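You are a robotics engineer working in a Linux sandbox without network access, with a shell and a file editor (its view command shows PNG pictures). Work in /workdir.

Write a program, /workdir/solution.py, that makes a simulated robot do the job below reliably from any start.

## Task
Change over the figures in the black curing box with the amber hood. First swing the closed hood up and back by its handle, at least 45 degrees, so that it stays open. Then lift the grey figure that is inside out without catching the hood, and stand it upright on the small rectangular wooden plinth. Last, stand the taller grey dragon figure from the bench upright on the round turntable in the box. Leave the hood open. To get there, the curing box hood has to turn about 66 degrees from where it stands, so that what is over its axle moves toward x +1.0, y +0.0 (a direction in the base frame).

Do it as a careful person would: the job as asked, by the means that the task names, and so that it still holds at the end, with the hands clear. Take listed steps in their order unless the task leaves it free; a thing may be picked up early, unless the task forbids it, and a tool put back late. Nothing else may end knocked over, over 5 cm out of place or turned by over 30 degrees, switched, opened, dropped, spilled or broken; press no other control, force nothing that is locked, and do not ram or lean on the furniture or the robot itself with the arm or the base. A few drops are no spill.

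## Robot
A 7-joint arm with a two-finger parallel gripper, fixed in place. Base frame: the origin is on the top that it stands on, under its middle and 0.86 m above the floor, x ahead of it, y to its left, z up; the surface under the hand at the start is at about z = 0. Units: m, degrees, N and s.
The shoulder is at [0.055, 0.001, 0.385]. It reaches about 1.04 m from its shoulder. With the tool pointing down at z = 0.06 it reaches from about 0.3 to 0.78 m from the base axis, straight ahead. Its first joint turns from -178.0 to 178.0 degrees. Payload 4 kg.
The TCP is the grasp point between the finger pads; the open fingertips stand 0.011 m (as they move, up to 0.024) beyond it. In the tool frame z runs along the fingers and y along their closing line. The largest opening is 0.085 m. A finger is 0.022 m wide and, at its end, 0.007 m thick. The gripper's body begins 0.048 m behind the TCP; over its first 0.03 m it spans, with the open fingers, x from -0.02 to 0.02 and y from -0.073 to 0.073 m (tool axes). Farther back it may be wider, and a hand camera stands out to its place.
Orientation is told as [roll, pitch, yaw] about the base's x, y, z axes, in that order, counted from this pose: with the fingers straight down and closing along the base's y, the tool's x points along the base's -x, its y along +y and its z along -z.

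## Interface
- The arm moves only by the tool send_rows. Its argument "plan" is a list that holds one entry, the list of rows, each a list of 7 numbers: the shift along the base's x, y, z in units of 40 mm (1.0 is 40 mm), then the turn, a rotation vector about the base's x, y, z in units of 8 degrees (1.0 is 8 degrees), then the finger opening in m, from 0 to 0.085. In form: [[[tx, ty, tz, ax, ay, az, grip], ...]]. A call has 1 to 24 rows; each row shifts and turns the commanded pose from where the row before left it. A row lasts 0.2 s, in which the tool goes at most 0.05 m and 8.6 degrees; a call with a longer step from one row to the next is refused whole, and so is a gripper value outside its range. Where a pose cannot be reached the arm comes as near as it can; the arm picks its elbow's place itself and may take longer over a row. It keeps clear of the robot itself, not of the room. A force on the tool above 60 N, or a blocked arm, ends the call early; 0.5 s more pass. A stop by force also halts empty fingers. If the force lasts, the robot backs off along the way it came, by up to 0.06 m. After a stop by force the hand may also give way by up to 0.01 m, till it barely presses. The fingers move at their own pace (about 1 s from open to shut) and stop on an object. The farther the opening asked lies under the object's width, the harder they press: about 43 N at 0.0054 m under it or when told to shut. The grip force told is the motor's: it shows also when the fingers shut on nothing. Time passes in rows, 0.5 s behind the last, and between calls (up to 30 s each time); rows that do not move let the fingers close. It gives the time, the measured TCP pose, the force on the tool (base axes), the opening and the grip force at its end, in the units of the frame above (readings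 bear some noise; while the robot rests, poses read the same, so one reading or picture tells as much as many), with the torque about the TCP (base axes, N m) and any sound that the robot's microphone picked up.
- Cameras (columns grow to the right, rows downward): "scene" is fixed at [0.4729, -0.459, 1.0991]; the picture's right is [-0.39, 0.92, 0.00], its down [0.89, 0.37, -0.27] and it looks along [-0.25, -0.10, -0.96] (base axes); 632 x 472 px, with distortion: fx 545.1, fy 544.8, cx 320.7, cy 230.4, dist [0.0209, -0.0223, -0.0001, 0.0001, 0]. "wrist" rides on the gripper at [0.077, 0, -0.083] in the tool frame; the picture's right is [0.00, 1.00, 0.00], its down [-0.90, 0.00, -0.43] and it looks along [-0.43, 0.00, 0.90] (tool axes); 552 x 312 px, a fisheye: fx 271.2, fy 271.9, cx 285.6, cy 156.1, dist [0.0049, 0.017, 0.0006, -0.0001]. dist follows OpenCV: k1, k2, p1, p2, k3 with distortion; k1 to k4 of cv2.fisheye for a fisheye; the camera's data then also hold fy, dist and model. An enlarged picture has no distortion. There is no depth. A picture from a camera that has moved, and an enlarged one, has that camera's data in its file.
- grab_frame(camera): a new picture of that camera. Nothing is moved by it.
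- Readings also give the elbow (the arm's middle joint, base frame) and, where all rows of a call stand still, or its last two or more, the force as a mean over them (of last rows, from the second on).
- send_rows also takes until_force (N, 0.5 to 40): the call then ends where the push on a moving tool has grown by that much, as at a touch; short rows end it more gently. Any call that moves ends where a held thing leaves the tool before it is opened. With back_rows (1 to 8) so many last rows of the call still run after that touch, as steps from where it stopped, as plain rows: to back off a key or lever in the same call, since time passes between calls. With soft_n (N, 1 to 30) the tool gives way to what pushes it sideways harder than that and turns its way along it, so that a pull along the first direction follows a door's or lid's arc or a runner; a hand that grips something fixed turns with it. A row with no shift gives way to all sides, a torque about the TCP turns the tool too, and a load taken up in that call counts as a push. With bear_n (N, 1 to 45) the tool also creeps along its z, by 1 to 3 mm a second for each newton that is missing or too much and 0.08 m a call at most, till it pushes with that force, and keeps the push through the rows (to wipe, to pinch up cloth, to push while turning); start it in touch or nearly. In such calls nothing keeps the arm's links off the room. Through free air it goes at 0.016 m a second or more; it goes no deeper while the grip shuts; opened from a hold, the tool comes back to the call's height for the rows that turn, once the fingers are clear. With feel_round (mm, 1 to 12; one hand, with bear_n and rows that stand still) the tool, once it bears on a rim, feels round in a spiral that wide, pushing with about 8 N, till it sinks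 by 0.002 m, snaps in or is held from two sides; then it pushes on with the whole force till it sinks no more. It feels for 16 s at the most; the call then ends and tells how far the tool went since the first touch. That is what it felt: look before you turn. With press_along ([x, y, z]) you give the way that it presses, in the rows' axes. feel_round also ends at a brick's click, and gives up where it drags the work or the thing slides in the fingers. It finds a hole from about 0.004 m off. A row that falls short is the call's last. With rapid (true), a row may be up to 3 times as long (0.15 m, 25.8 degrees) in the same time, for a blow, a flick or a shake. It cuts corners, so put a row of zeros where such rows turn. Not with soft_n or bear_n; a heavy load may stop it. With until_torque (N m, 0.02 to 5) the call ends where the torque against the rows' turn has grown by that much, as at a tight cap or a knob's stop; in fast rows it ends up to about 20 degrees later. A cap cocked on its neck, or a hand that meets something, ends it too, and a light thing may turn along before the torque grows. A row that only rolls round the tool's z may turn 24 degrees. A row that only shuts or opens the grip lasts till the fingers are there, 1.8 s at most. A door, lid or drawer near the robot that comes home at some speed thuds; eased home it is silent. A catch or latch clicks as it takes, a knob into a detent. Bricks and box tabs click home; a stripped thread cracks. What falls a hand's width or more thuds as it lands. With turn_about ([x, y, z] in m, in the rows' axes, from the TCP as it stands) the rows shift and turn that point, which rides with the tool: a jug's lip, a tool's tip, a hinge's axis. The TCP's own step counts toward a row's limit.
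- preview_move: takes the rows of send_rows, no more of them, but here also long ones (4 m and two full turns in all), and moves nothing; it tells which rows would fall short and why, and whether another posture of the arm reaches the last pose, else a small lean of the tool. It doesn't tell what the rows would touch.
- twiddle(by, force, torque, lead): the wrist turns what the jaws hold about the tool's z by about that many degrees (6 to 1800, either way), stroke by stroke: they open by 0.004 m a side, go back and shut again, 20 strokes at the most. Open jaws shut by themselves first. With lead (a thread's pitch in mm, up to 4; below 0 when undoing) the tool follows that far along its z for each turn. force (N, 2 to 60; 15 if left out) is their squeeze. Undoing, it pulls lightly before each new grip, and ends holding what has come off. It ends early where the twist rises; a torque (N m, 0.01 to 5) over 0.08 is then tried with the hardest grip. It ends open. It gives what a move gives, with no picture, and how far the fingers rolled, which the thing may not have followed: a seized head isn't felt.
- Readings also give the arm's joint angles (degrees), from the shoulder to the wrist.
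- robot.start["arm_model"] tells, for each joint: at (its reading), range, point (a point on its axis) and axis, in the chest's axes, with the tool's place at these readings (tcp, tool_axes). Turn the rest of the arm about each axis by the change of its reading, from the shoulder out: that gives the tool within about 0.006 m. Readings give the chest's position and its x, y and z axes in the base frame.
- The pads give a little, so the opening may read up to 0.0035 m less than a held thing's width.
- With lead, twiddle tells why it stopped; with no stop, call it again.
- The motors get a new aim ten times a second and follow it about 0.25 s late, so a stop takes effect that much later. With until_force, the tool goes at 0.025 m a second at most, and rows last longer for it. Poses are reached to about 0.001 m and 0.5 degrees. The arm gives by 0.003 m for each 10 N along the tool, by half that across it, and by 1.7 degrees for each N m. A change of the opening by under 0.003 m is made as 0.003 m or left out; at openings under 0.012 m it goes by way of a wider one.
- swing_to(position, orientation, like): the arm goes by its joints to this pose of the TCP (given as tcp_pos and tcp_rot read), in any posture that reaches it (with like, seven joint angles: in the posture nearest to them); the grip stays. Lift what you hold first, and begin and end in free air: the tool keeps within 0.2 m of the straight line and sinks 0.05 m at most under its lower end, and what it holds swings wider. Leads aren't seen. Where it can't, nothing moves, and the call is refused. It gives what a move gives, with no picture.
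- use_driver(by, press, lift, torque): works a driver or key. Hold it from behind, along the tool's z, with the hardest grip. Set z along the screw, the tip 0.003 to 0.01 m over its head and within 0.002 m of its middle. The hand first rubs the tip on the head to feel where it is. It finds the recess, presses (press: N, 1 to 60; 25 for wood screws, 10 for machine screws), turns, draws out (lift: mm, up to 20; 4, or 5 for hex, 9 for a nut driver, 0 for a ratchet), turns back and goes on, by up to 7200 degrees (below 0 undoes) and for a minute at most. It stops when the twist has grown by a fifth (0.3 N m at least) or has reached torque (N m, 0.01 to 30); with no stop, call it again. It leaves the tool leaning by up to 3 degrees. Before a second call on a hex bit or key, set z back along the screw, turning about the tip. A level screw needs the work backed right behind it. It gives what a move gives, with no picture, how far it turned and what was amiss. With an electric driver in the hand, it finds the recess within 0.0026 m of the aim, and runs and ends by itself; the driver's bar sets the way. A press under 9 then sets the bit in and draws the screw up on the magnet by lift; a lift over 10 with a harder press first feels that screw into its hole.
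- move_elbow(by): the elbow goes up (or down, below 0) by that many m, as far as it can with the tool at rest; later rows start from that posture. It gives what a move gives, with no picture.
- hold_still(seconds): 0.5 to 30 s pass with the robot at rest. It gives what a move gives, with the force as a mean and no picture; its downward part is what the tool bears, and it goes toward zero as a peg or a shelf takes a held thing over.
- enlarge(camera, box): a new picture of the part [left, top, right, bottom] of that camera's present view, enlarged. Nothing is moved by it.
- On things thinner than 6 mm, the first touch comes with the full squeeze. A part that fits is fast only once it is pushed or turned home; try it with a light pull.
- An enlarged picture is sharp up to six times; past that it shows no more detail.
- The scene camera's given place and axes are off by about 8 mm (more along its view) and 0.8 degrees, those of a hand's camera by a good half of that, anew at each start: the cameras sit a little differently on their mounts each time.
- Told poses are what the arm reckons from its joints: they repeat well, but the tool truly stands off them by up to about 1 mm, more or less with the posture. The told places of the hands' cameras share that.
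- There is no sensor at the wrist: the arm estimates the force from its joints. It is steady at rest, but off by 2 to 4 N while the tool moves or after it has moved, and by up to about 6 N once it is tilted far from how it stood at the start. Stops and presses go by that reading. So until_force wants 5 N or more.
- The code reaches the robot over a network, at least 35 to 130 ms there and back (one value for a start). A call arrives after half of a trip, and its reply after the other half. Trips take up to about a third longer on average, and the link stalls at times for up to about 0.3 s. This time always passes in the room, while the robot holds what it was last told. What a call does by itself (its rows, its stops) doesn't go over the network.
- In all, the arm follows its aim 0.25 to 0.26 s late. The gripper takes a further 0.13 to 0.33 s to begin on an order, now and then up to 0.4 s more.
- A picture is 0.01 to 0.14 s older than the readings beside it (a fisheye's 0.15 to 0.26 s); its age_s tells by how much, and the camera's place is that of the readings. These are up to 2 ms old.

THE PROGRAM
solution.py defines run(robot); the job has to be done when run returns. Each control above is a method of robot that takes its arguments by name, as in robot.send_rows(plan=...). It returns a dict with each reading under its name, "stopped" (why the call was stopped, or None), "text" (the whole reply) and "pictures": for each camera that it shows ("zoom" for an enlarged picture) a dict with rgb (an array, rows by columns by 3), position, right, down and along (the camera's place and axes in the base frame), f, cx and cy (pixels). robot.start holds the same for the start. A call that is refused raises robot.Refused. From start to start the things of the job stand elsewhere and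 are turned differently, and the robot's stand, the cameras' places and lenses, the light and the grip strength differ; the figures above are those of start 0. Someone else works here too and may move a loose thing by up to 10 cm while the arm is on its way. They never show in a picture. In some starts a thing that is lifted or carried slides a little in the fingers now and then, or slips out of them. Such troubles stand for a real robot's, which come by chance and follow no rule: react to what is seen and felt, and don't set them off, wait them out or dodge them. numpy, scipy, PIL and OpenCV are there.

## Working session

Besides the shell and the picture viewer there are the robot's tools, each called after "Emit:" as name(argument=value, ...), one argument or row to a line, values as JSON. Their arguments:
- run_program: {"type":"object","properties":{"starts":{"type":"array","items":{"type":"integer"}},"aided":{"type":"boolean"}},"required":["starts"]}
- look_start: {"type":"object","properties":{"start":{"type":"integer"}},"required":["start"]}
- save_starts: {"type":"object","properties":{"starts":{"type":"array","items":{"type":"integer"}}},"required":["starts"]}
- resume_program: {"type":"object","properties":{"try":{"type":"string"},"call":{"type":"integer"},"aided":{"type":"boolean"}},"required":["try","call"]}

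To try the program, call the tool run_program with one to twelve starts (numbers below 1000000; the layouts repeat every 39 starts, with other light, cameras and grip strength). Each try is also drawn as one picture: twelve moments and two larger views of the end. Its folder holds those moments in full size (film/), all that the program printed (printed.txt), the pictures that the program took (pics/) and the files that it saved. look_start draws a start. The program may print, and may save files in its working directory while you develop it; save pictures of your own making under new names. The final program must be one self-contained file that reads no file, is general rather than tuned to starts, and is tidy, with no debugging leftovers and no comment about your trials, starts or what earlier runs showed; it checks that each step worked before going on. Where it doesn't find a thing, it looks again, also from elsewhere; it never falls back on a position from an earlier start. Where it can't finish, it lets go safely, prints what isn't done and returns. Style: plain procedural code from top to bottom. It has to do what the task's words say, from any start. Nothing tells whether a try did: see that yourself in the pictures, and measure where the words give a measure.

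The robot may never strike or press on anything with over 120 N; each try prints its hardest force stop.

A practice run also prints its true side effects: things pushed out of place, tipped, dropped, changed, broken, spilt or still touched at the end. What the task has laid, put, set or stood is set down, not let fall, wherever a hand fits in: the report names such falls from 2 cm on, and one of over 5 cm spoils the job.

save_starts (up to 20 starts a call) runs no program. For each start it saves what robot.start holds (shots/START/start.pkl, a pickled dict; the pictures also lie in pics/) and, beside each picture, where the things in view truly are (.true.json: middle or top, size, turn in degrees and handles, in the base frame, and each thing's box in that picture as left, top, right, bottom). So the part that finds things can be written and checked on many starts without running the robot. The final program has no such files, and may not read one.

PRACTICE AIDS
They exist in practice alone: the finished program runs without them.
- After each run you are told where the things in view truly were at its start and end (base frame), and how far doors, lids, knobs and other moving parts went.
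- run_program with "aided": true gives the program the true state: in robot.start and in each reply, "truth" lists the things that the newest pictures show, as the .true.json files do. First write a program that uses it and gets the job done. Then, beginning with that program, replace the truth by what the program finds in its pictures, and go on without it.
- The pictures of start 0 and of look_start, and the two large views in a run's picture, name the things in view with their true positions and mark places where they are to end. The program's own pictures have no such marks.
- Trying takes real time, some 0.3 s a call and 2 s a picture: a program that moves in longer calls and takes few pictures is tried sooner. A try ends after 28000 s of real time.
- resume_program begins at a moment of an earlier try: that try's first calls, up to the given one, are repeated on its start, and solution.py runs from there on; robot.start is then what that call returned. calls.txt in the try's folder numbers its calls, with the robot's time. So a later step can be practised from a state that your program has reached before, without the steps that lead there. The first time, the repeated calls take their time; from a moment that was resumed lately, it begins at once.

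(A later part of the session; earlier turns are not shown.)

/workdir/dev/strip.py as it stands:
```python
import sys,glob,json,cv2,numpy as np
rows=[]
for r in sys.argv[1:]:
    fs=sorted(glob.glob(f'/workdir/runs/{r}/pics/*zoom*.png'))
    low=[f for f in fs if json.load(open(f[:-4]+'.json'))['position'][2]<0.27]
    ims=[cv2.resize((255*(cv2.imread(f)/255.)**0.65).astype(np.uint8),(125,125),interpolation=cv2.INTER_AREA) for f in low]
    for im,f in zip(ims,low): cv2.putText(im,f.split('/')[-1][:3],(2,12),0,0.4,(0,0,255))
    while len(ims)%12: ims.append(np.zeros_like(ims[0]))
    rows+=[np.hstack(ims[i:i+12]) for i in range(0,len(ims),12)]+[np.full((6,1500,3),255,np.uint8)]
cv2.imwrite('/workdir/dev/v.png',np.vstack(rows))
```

View /workdir/dev/v.png

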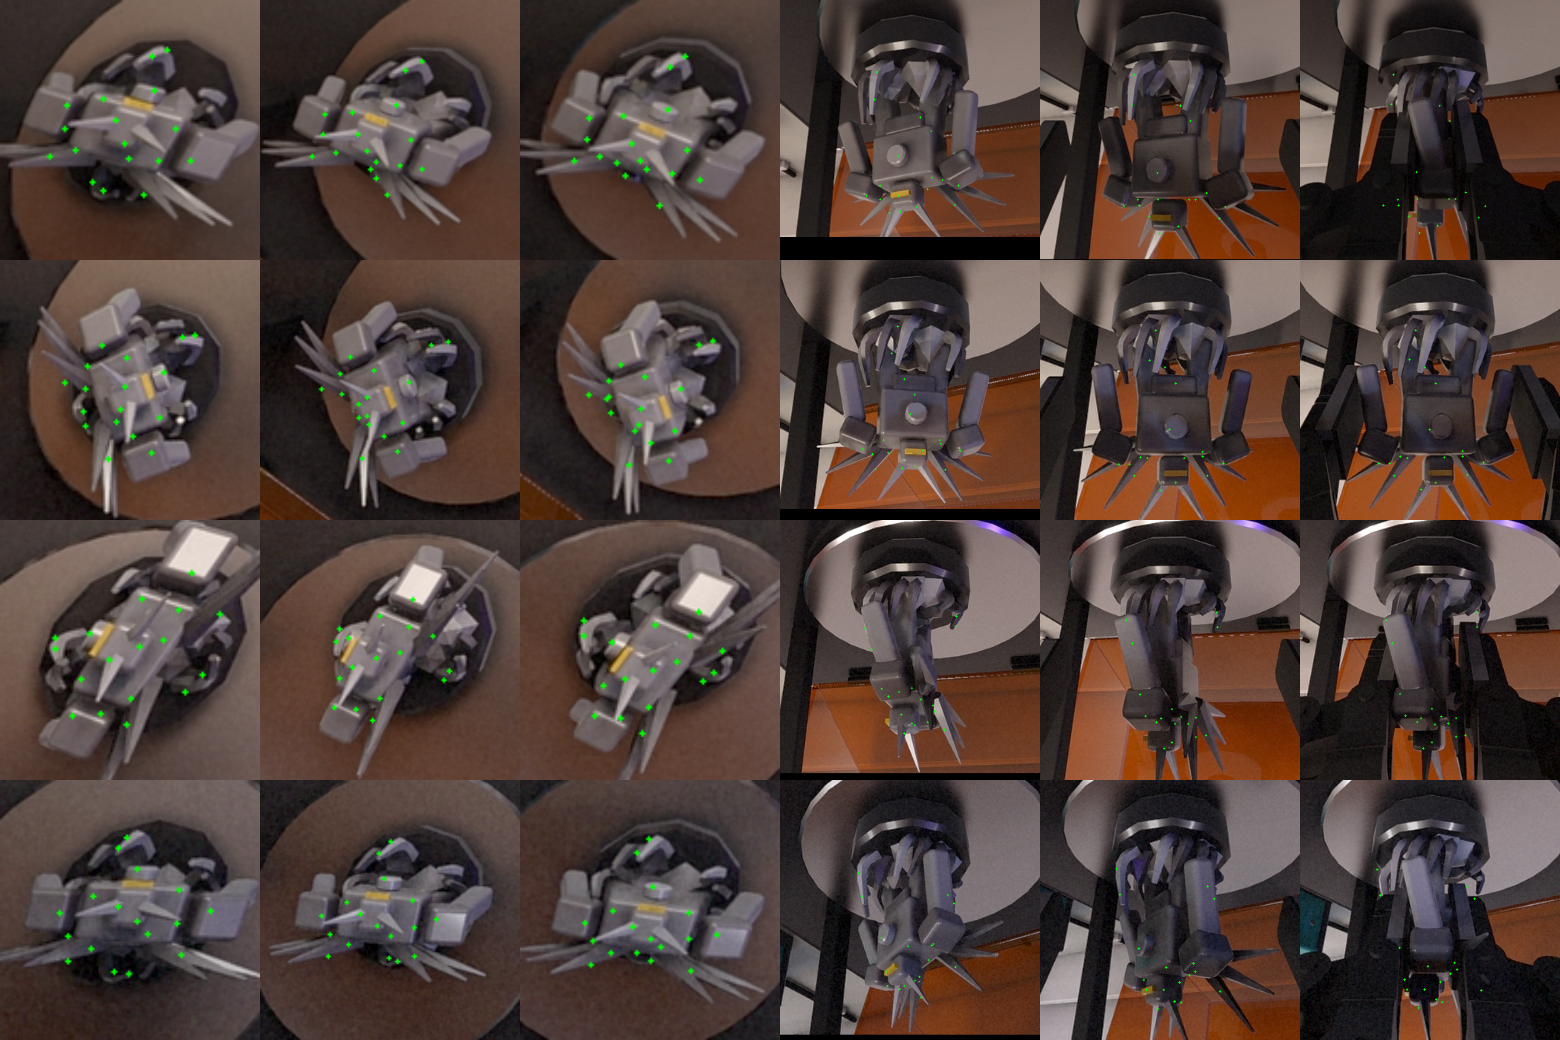

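Emit:
run_program(
  starts=[2092,2093,2094,2095,2096,2097,2098,2099],
)

```text
start 2092: the program ran to its end; ended at 352 s after 253 calls; force stops 0; side effects: none; picture: runs/052_start2092/film.png
truly, at the start (base frame, m): curing box hood middle [0.464, -0.64, 0.125], turned to -0.0 degrees (shut 0.0, open 85.0); statue plinth middle [0.104, -0.738, 0.013], turned 78.0 degrees; raw dragon casting middle [0.21, -0.579, 0.053], turned -29.0 degrees; ultrasonic bath time knob middle [0.39, -0.31, 0.109], turned to 0.0 degrees (shut 0.0, open 60.0); ultrasonic bath start button middle [0.392, -0.365, 0.103], slid to -0.0 (shut 0.0, open 0.002); resin casting manual middle [0.533, -0.014, 0.455], turned -90.0 degrees; cleaning tank middle [0.52, -0.37, 0.118], turned 0.0 degrees; turntable manual middle [0.54, 0.004, 0.455], turned -90.0 degrees; water jug middle [0.145, -0.33, 0.073], turned -90.0 degrees; drum tuning manual middle [0.537, 0.022, 0.455], turned -90.0 degrees; patch wiring manual middle [0.542, 0.04, 0.455], turned -90.0 degrees
truly, at the end (base frame, m): curing box hood middle [0.606, -0.64, 0.157], turned to 72.5 degrees (shut 0.0, open 85.0); raw robot casting middle [0.104, -0.74, 0.061], turned 72.0 degrees; statue plinth middle [0.104, -0.738, 0.013], turned 78.0 degrees; raw dragon casting middle [0.465, -0.642, 0.101], turned 1.0 degrees; curing box turntable top top [0.465, -0.64, 0.048], turned -86.0 degrees; water jug middle [0.145, -0.33, 0.073], turned -90.0 degrees; curing box start button middle [0.32, -0.57, 0.043], slid to -0.0 (shut 0.0, open 0.002); ultrasonic bath start button middle [0.392, -0.365, 0.103], slid to -0.0 (shut 0.0, open 0.002); ultrasonic bath time knob middle [0.39, -0.31, 0.109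], turned to 0.0 degrees (shut 0.0, open 60.0); bright paint pot middle [0.228, -0.77, 0.023], turned 0.0 degrees; cleaning tank middle [0.52, -0.37, 0.118], turned 0.0 degrees; curing box turntable middle [0.465, -0.64, 0.045], turned to -3.7 degrees (shut 0.0, open 360.0)
truly, parts that move: curing box hood turns from 0 (shut) to 85 (open) degrees: -0 at the start, -0 to 74.3 on the way, 72.5 at the end; ultrasonic bath time knob turns from 0 (shut) to 60 (open) degrees: 0 at the start, 0 to 0 on the way, 0 at the end; ultrasonic bath start button slides from 0 (shut) to 2 (open) mm: -0 at the start, -0 to -0 on the way, -0 at the end; curing box start button slides from 0 (shut) to 2 (open) mm: -0 at the start, -0 to -0 on the way, -0 at the end; paint mixer shake button slides from 0 (shut) to 2 (open) mm: -0 at the start, -0 to -0 on the way, -0 at the end; badge press lever turns from 0 (shut) to 35 (open) degrees: -0 at the start, -0 to -0 on the way, -0 at the end; paint mixer spinning cup turns from 0 (shut) to 360 (open) degrees: 0 at the start, 0 to 0 on the way, 0 at the end; badge press ram slides from 0 (shut) to 87 (open) mm: -0 at the start, -0 to -0 on the way, -0 at the end

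start 2093: the program ran to its end; ended at 346 s after 238 calls; force stops 0; side effects: none; picture: runs/052_start2093/film.png
truly, at the start (base frame, m): curing box hood middle [0.464, -0.69, 0.125], turned to -0.0 degrees (shut 0.0, open 85.0); statue plinth middle [0.185, -0.64, 0.013], turned 168.0 degrees; raw dragon casting middle [-0.006, -0.524, 0.053], turned 144.0 degrees; water jug middle [0.145, -0.38, 0.073], turned -90.0 degrees
truly, at the end (base frame, m): curing box hood middle [0.605, -0.69, 0.157], turned to 72.3 degrees (shut 0.0, open 85.0); raw robot casting middle [0.179, -0.639, 0.061], turned -14.0 degrees; statue plinth middle [0.185, -0.64, 0.013], turned 168.0 degrees; raw dragon casting middle [0.467, -0.69, 0.101], turned -14.0 degrees; curing box turntable top top [0.465, -0.69, 0.048], turned -87.0 degrees; water jug middle [0.145, -0.38, 0.073], turned -90.0 degrees; curing box start button middle [0.32, -0.62, 0.043], slid to -0.0 (shut 0.0, open 0.002); ultrasonic bath start button middle [0.392, -0.415, 0.103], slid to -0.0 (shut 0.0, open 0.002); ultrasonic bath time knob middle [0.39, -0.36, 0.109], turned to 0.0 degrees (shut 0.0, open 60.0); bright paint pot middle [0.255, -0.82, 0.023], turned 0.0 degrees; cleaning tank middle [0.52, -0.42, 0.118], turned 0.0 degrees; curing box turntable middle [0.465, -0.69, 0.045], turned to -3.4 degrees (shut 0.0, open 360.0); sponge middle [0.035, -0.82, 0.016]
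truly, parts that move: curing box hood turns from 0 (shut) to 85 (open) degrees: -0 at the start, -0 to 73.8 on the way, 72.3 at the end; ultrasonic bath start button slides from 0 (shut) to 2 (open) mm: -0 at the start, -0 to -0 on the way, -0 at the end; ultrasonic bath time knob turns from 0 (shut) to 60 (open) degrees: 0 at the start, 0 to 0 on the way, 0 at the end; curing box start button slides from 0 (shut) to 2 (open) mm: -0 at the start, -0 to -0 on the way, -0 at the end; paint mixer shake button slides from 0 (shut) to 2 (open) mm: -0 at the start, -0 to -0 on the way, -0 at the end; badge press lever turns from 0 (shut) to 35 (open) degrees: -0 at the start, -0 to -0 on the way, -0 at the end; paint mixer spinning cup turns from 0 (shut) to 360 (open) degrees: 0 at the start, 0 to 0 on the way, 0 at the end; badge press ram slides from 0 (shut) to 87 (open) mm: -0 at the start, -0 to -0 on the way, -0 at the end

start 2094: the program ran to its end; ended at 235 s after 173 calls; force stops 0; side effects: none; picture: runs/052_start2094/film.png
truly, at the start (base frame, m): curing box hood middle [0.464, -0.69, 0.125], turned to -0.0 degrees (shut 0.0, open 85.0); statue plinth middle [0.207, -0.707, 0.013], turned -155.0 degrees; raw dragon casting middle [0.07, -0.529, 0.053], turned 27.0 degrees; water jug middle [0.145, -0.38, 0.073], turned -90.0 degrees
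truly, at the end (base frame, m): curing box hood middle [0.605, -0.69, 0.157], turned to 72.1 degrees (shut 0.0, open 85.0); raw robot casting middle [0.207, -0.707, 0.061], turned -94.0 degrees; statue plinth middle [0.207, -0.707, 0.013], turned -155.0 degrees; raw dragon casting middle [0.466, -0.693, 0.101], turned -14.0 degrees; curing box turntable top top [0.465, -0.69, 0.048], turned -89.0 degrees; water jug middle [0.145, -0.38, 0.073], turned -90.0 degrees; curing box start button middle [0.32, -0.62, 0.043], slid to -0.0 (shut 0.0, open 0.002); ultrasonic bath start button middle [0.392, -0.415, 0.103], slid to -0.0 (shut 0.0, open 0.002); ultrasonic bath time knob middle [0.39, -0.36, 0.109], turned to 0.0 degrees (shut 0.0, open 60.0); bright paint pot middle [0.248, -0.82, 0.023], turned 0.0 degrees; cleaning tank middle [0.52, -0.42, 0.118], turned 0.0 degrees; curing box turntable middle [0.465, -0.69, 0.045], turned to -1.0 degrees (shut 0.0, open 360.0); sponge middle [0.028, -0.82, 0.016]
truly, parts that move: curing box hood turns from 0 (shut) to 85 (open) degrees: -0 at the start, -0 to 73.8 on the way, 72.1 at the end; ultrasonic bath start button slides from 0 (shut) to 2 (open) mm: -0 at the start, -0 to -0 on the way, -0 at the end; ultrasonic bath time knob turns from 0 (shut) to 60 (open) degrees: 0 at the start, 0 to 0 on the way, 0 at the end; curing box start button slides from 0 (shut) to 2 (open) mm: -0 at the start, -0 to -0 on the way, -0 at the end; pickup winder wire spool turns from 0 (shut) to 360 (open) degrees: 0 at the start, 0 to 0 on the way, 0 at the end; paint mixer shake button slides from 0 (shut) to 2 (open) mm: -0 at the start, -0 to -0 on the way, -0 at the end; paint mixer spinning cup turns from 0 (shut) to 360 (open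) degrees: 0 at the start, 0 to 0 on the way, 0 at the end; badge press lever turns from 0 (shut) to 35 (open) degrees: -0 at the start, -0 to -0 on the way, -0 at the end

start 2095: the program ran to its end; ended at 270 s after 182 calls; force stops 0; side effects: none; picture: runs/052_start2095/film.png
truly, at the start (base frame, m): curing box hood middle [0.464, -0.64, 0.125], turned to -0.0 degrees (shut 0.0, open 85.0); statue plinth middle [0.078, -0.621, 0.013], turned 95.0 degrees; raw dragon casting middle [0.183, -0.528, 0.053], turned -176.0 degrees
truly, at the end (base frame, m): curing box hood middle [0.607, -0.64, 0.157], turned to 73.0 degrees (shut 0.0, open 85.0); raw robot casting middle [0.09, -0.623, 0.061], turned 139.0 degrees; statue plinth middle [0.078, -0.621, 0.013], turned 95.0 degrees; raw dragon casting middle [0.465, -0.642, 0.101], turned 4.0 degrees; curing box turntable top top [0.465, -0.64, 0.048], turned -114.0 degrees; water jug middle [0.145, -0.33, 0.073], turned -90.0 degrees; curing box start button middle [0.32, -0.57, 0.043], slid to -0.0 (shut 0.0, open 0.002); ultrasonic bath start button middle [0.392, -0.365, 0.103], slid to -0.0 (shut 0.0, open 0.002); ultrasonic bath time knob middle [0.39, -0.31, 0.109], turned to 0.0 degrees (shut 0.0, open 60.0); cleaning tank middle [0.52, -0.37, 0.118], turned 0.0 degrees; curing box turntable middle [0.465, -0.64, 0.045], turned to 24.4 degrees (shut 0.0, open 360.0)
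truly, parts that move: curing box hood turns from 0 (shut) to 85 (open) degrees: -0 at the start, -0 to 74.8 on the way, 73 at the end; ultrasonic bath start button slides from 0 (shut) to 2 (open) mm: -0 at the start, -0 to -0 on the way, -0 at the end; ultrasonic bath time knob turns from 0 (shut) to 60 (open) degrees: 0 at the start, 0 to 0 on the way, 0 at the end; curing box start button slides from 0 (shut) to 2 (open) mm: -0 at the start, -0 to -0 on the way, -0 at the end; paint mixer shake button slides from 0 (shut) to 2 (open) mm: -0 at the start, -0 to -0 on the way, -0 at the end; badge press lever turns from 0 (shut) to 35 (open) degrees: -0 at the start, -0 to -0 on the way, -0 at the end; paint mixer spinning cup turns from 0 (shut) to 360 (open) degrees: 0 at the start, 0 to 0 on the way, 0 at the end; badge press ram slides from 0 (shut) to 87 (open) mm: -0 at the start, -0 to -0 on the way, -0 at the end

start 2096: the program ran to its end; ended at 250 s after 186 calls; force stops 0; side effects: none; picture: runs/052_start2096/film.png
truly, at the start (base frame, m): curing box hood middle [0.464, -0.69, 0.125], turned to -0.0 degrees (shut 0.0, open 85.0); statue plinth middle [0.039, -0.59, 0.013], turned 104.0 degrees; raw dragon casting middle [0.116, -0.7, 0.053], turned 16.0 degrees; resin casting manual middle [0.533, -0.064, 0.455], turned -90.0 degrees; turntable manual middle [0.54, -0.046, 0.455], turned -90.0 degrees; drum tuning manual middle [0.537, -0.028, 0.455], turned -90.0 degrees; patch wiring manual middle [0.542, -0.01, 0.455], turned -90.0 degrees; room acoustics manual middle [0.532, 0.008, 0.455], turned -90.0 degrees; mic placement manual middle [0.532, 0.026, 0.455], turned -90.0 degrees; valve data manual middle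 [0.541, 0.044, 0.455], turned -90.0 degrees; tape deck manual middle [0.537, 0.062, 0.455], turned -90.0 degrees; soldering station heat knob middle [0.433, 0.055, 0.245], turned to -0.0 degrees (shut 0.0, open 270.0); ultrasonic bath time knob middle [0.39, -0.36, 0.109], turned to 0.0 degrees (shut 0.0, open 60.0); ultrasonic bath start button middle [0.392, -0.415, 0.103], slid to -0.0 (shut 0.0, open 0.002); cleaning tank middle [0.52, -0.42, 0.118], turned 0.0 degrees; pickup winder zero button middle [0.325, -0.128, 0.063], slid to -0.0 (shut 0.0, open 0.002)
truly, at the end (base frame, m): curing box hood middle [0.606, -0.69, 0.157], turned to 72.7 degrees (shut 0.0, open 85.0); raw robot casting middle [0.037, -0.591, 0.061], turned -13.0 degrees; statue plinth middle [0.039, -0.59, 0.013], turned 104.0 degrees; raw dragon casting middle [0.465, -0.692, 0.101], turned -10.0 degrees; curing box turntable top top [0.465, -0.69, 0.048], turned -109.0 degrees; water jug middle [0.145, -0.38, 0.073], turned -90.0 degrees; curing box start button middle [0.32, -0.62, 0.043], slid to -0.0 (shut 0.0, open 0.002); ultrasonic bath start button middle [0.392, -0.415, 0.103], slid to -0.0 (shut 0.0, open 0.002); ultrasonic bath time knob middle [0.39, -0.36, 0.109], turned to 0.0 degrees (shut 0.0, open 60.0); bright paint pot middle [0.213, -0.82, 0.023], turned 0.0 degrees; cleaning tank middle [0.52, -0.42, 0.118], turned 0.0 degrees; curing box turntable middle [0.465, -0.69, 0.045], turned to 19.4 degrees (shut 0.0, open 360.0)
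truly, parts that move: curing box hood turns from 0 (shut) to 85 (open) degrees: -0 at the start, -0 to 74.4 on the way, 72.7 at the end; soldering station heat knob turns from 0 (shut) to 270 (open) degrees: -0 at the start, -0 to -0 on the way, -0 at the end; ultrasonic bath time knob turns from 0 (shut) to 60 (open) degrees: 0 at the start, 0 to 0 on the way, 0 at the end; ultrasonic bath start button slides from 0 (shut) to 2 (open) mm: -0 at the start, -0 to -0 on the way, -0 at the end; pickup winder zero button slides from 0 (shut) to 2 (open) mm: -0 at the start, -0 to -0 on the way, -0 at the end; curing box start button slides from 0 (shut) to 2 (open) mm: -0 at the start, -0 to -0 on the way, -0 at the end; pickup winder wire spool turns from 0 (shut) to 360 (open) degrees: 0 at the start, 0 to 0 on the way, 0 at the end; paint mixer shake button slides from 0 (shut) to 2 (open) mm: -0 at the start, -0 to -0 on the way, -0 at the end

start 2097: the program ran to its end; ended at 257 s after 187 calls; force stops 0; side effects: none; picture: runs/052_start2097/film.png
truly, at the start (base frame, m): curing box hood middle [0.464, -0.64, 0.125], turned to -0.0 degrees (shut 0.0, open 85.0); statue plinth middle [0.042, -0.505, 0.013], turned -91.0 degrees; raw dragon casting middle [0.19, -0.527, 0.053], turned -146.0 degrees; ultrasonic bath time knob middle [0.39, -0.31, 0.109], turned to 0.0 degrees (shut 0.0, open 60.0); ultrasonic bath start button middle [0.392, -0.365, 0.103], slid to -0.0 (shut 0.0, open 0.002); water jug middle [0.145, -0.33, 0.073], turned -90.0 degrees; resin casting manual middle [0.533, -0.014, 0.455], turned -90.0 degrees; drum tuning manual middle [0.537, 0.022, 0.455], turned -90.0 degrees
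truly, at the end (base frame, m): curing box hood middle [0.604, -0.64, 0.158], turned to 71.6 degrees (shut 0.0, open 85.0); raw robot casting middle [0.042, -0.505, 0.061], turned 140.0 degrees; statue plinth middle [0.042, -0.505, 0.013], turned -91.0 degrees; raw dragon casting middle [0.464, -0.642, 0.101], turned 5.0 degrees; curing box turntable top top [0.465, -0.64, 0.048], turned -80.0 degrees; water jug middle [0.145, -0.33, 0.073], turned -90.0 degrees; curing box start button middle [0.32, -0.57, 0.043], slid to -0.0 (shut 0.0, open 0.002); ultrasonic bath start button middle [0.392, -0.365, 0.103], slid to -0.0 (shut 0.0, open 0.002); ultrasonic bath time knob middle [0.39, -0.31, 0.109], turned to 0.0 degrees (shut 0.0, open 60.0); bright paint pot middle [0.239, -0.77, 0.023], turned 0.0 degrees; curing box turntable middle [0.465, -0.64, 0.045], turned to -10.1 degrees (shut 0.0, open 360.0); cleaning tank middle [0.52, -0.37, 0.118], turned 0.0 degrees; sponge middle [0.019, -0.77, 0.016]
truly, parts that move: curing box hood turns from 0 (shut) to 85 (open) degrees: -0 at the start, -0 to 73.5 on the way, 71.6 at the end; ultrasonic bath time knob turns from 0 (shut) to 60 (open) degrees: 0 at the start, 0 to 0 on the way, 0 at the end; ultrasonic bath start button slides from 0 (shut) to 2 (open) mm: -0 at the start, -0 to -0 on the way, -0 at the end; curing box start button slides from 0 (shut) to 2 (open) mm: -0 at the start, -0 to -0 on the way, -0 at the end; pickup winder wire spool turns from 0 (shut) to 360 (open) degrees: 0 at the start, 0 to 0 on the way, 0 at the end; paint mixer shake button slides from 0 (shut) to 2 (open) mm: -0 at the start, -0 to -0 on the way, -0 at the end; badge press lever turns from 0 (shut) to 35 (open) degrees: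 -0 at the start, -0 to -0 on the way, -0 at the end; paint mixer spinning cup turns from 0 (shut) to 360 (open) degrees: 0 at the start, 0 to 0 on the way, 0 at the end

start 2098: the program ran to its end; ended at 252 s after 187 calls; force stops 0; side effects: none; picture: runs/052_start2098/film.png
truly, at the start (base frame, m): curing box hood middle [0.464, -0.64, 0.125], turned to -0.0 degrees (shut 0.0, open 85.0); statue plinth middle [0.044, -0.529, 0.013], turned -178.0 degrees; raw dragon casting middle [0.157, -0.59, 0.053], turned 170.0 degrees; water jug middle [0.145, -0.33, 0.073], turned -90.0 degrees
truly, at the end (base frame, m): curing box hood middle [0.606, -0.64, 0.157], turned to 72.7 degrees (shut 0.0, open 85.0); raw robot casting middle [0.042, -0.528, 0.061], turned 98.0 degrees; statue plinth middle [0.044, -0.529, 0.013], turned -178.0 degrees; raw dragon casting middle [0.467, -0.641, 0.101], turned -3.0 degrees; curing box turntable top top [0.465, -0.64, 0.048], turned -87.0 degrees; water jug middle [0.145, -0.33, 0.073], turned -90.0 degrees; curing box start button middle [0.32, -0.57, 0.043], slid to -0.0 (shut 0.0, open 0.002); ultrasonic bath start button middle [0.392, -0.365, 0.103], slid to -0.0 (shut 0.0, open 0.002); ultrasonic bath time knob middle [0.39, -0.31, 0.109], turned to 0.0 degrees (shut 0.0, open 60.0); bright paint pot middle [0.236, -0.77, 0.023], turned 0.0 degrees; cleaning tank middle [0.52, -0.37, 0.118], turned 0.0 degrees; curing box turntable middle [0.465, -0.64, 0.045], turned to -3.0 degrees (shut 0.0, open 360.0); sponge middle [0.016, -0.77, 0.016]
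truly, parts that move: curing box hood turns from 0 (shut) to 85 (open) degrees: -0 at the start, -0 to 74.2 on the way, 72.7 at the end; ultrasonic bath start button slides from 0 (shut) to 2 (open) mm: -0 at the start, -0 to -0 on the way, -0 at the end; ultrasonic bath time knob turns from 0 (shut) to 60 (open) degrees: 0 at the start, 0 to 0 on the way, 0 at the end; curing box start button slides from 0 (shut) to 2 (open) mm: -0 at the start, -0 to -0 on the way, -0 at the end; paint mixer shake button slides from 0 (shut) to 2 (open) mm: -0 at the start, -0 to -0 on the way, -0 at the end; badge press lever turns from 0 (shut) to 35 (open) degrees: -0 at the start, -0 to -0 on the way, -0 at the end; paint mixer spinning cup turns from 0 (shut) to 360 (open) degrees: 0 at the start, 0 to 0 on the way, 0 at the end; badge press ram slides from 0 (shut) to 87 (open) mm: -0 at the start, -0 to -0 on the way, -0 at the end

start 2099: the program ran to its end; ended at 270 s after 192 calls; force stops 0; side effects: none; picture: runs/052_start2099/film.png
truly, at the start (base frame, m): curing box hood middle [0.464, -0.69, 0.125], turned to -0.0 degrees (shut 0.0, open 85.0); statue plinth middle [0.095, -0.732, 0.013], turned -142.0 degrees; raw dragon casting middle [0.15, -0.521, 0.053], turned 170.0 degrees; resin casting manual middle [0.533, -0.064, 0.455], turned -90.0 degrees; turntable manual middle [0.54, -0.046, 0.455], turned -90.0 degrees; drum tuning manual middle [0.537, -0.028, 0.455], turned -90.0 degrees; patch wiring manual middle [0.542, -0.01, 0.455], turned -90.0 degrees; room acoustics manual middle [0.532, 0.008, 0.455], turned -90.0 degrees; mic placement manual middle [0.532, 0.026, 0.455], turned -90.0 degrees; valve data manual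 middle [0.541, 0.044, 0.455], turned -90.0 degrees; tape deck manual middle [0.537, 0.062, 0.455], turned -90.0 degrees; soldering station heat knob middle [0.433, 0.055, 0.245], turned to -0.0 degrees (shut 0.0, open 270.0); soldering station power switch middle [0.429, 0.155, 0.24], turned to -0.0 degrees (shut 0.0, open 44.0); bright paint pot middle [0.652, -0.37, 0.583], turned -115.0 degrees; pickup winder zero button middle [0.325, -0.128, 0.063], slid to -0.0 (shut 0.0, open 0.002); pickup winder face plate middle [0.337, -0.04, 0.066], turned to 0.0 degrees (shut 0.0, open 360.0)
truly, at the end (base frame, m): curing box hood middle [0.606, -0.69, 0.157], turned to 72.5 degrees (shut 0.0, open 85.0); raw robot casting middle [0.099, -0.732, 0.061], turned 141.0 degrees; statue plinth middle [0.095, -0.732, 0.013], turned -142.0 degrees; raw dragon casting middle [0.465, -0.69, 0.101], turned -15.0 degrees; curing box turntable top top [0.465, -0.69, 0.048], turned -97.0 degrees; water jug middle [0.145, -0.38, 0.073], turned -90.0 degrees; curing box start button middle [0.32, -0.62, 0.043], slid to -0.0 (shut 0.0, open 0.002); ultrasonic bath start button middle [0.392, -0.415, 0.103], slid to -0.0 (shut 0.0, open 0.002); ultrasonic bath time knob middle [0.39, -0.36, 0.109], turned to 0.0 degrees (shut 0.0, open 60.0); cleaning tank middle [0.52, -0.42, 0.118], turned 0.0 degrees; curing box turntable middle [0.465, -0.69, 0.045], turned to 6.5 degrees (shut 0.0, open 360.0)
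truly, parts that move: curing box hood turns from 0 (shut) to 85 (open) degrees: -0 at the start, -0 to 74.3 on the way, 72.5 at the end; soldering station heat knob turns from 0 (shut) to 270 (open) degrees: -0 at the start, -0 to -0 on the way, -0 at the end; soldering station power switch turns from 0 (shut) to 44 (open) degrees: -0 at the start, -0 to -0 on the way, -0 at the end; pickup winder zero button slides from 0 (shut) to 2 (open) mm: -0 at the start, -0 to -0 on the way, -0 at the end; pickup winder face plate turns from 0 (shut) to 360 (open) degrees: 0 at the start, 0 to 0 on the way, 0 at the end; ultrasonic bath start button slides from 0 (shut) to 2 (open) mm: -0 at the start, -0 to -0 on the way, -0 at the end; ultrasonic bath time knob turns from 0 (shut) to 60 (open) degrees: 0 at the start, 0 to 0 on the way, 0 at the end; curing box start button slides from 0 (shut) to 2 (open) mm: -0 at the start, -0 to -0 on the way, -0 at the end
```

```bash
cd /workdir; cat runs/052_*/printed.txt | wc -c; cmp solution.py runs/052_start2099/solution.py && echo same; python3 dev/strip.py 052_start2092 052_start2093 052_start2095
```

```text
0
same
```

View /workdir/dev/v.png

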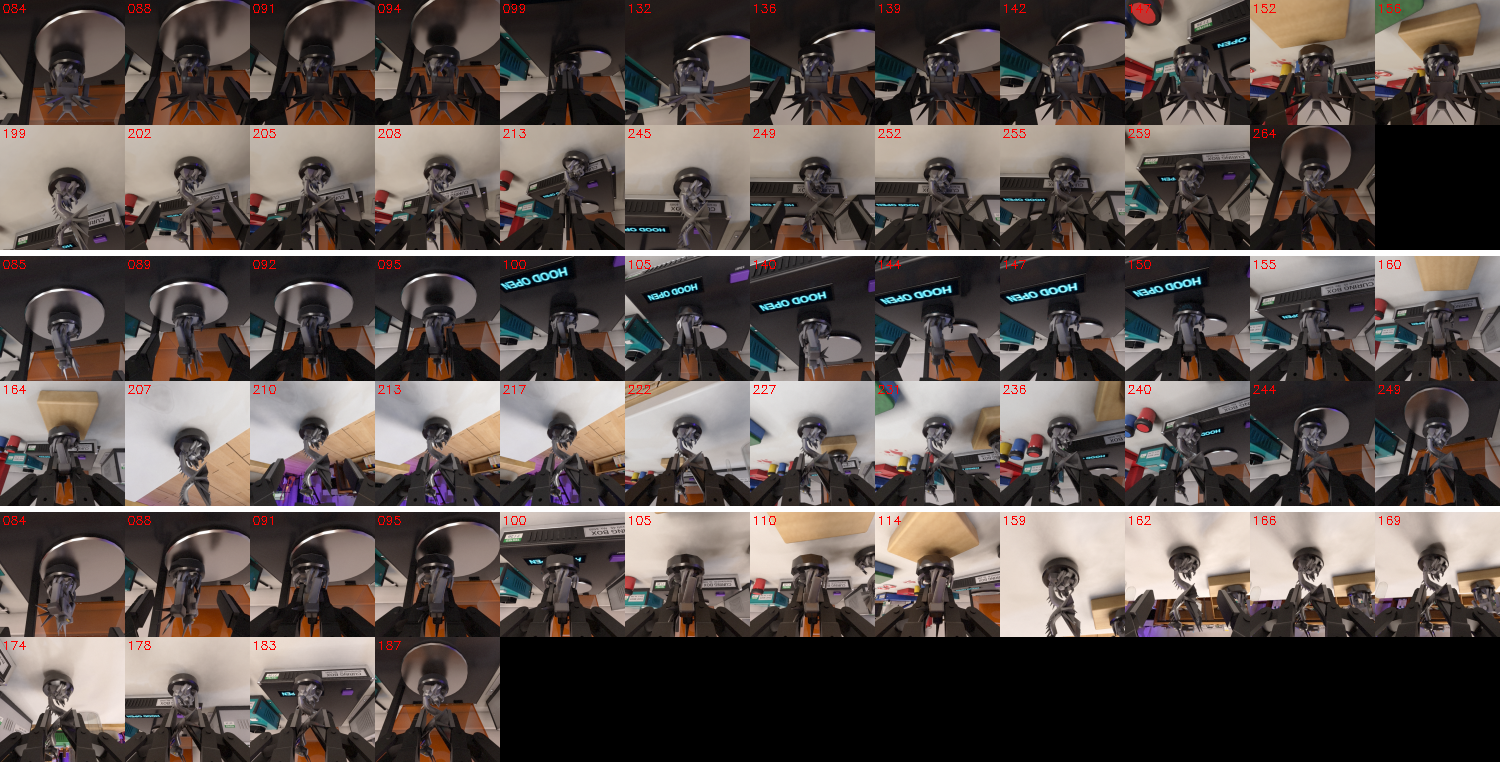

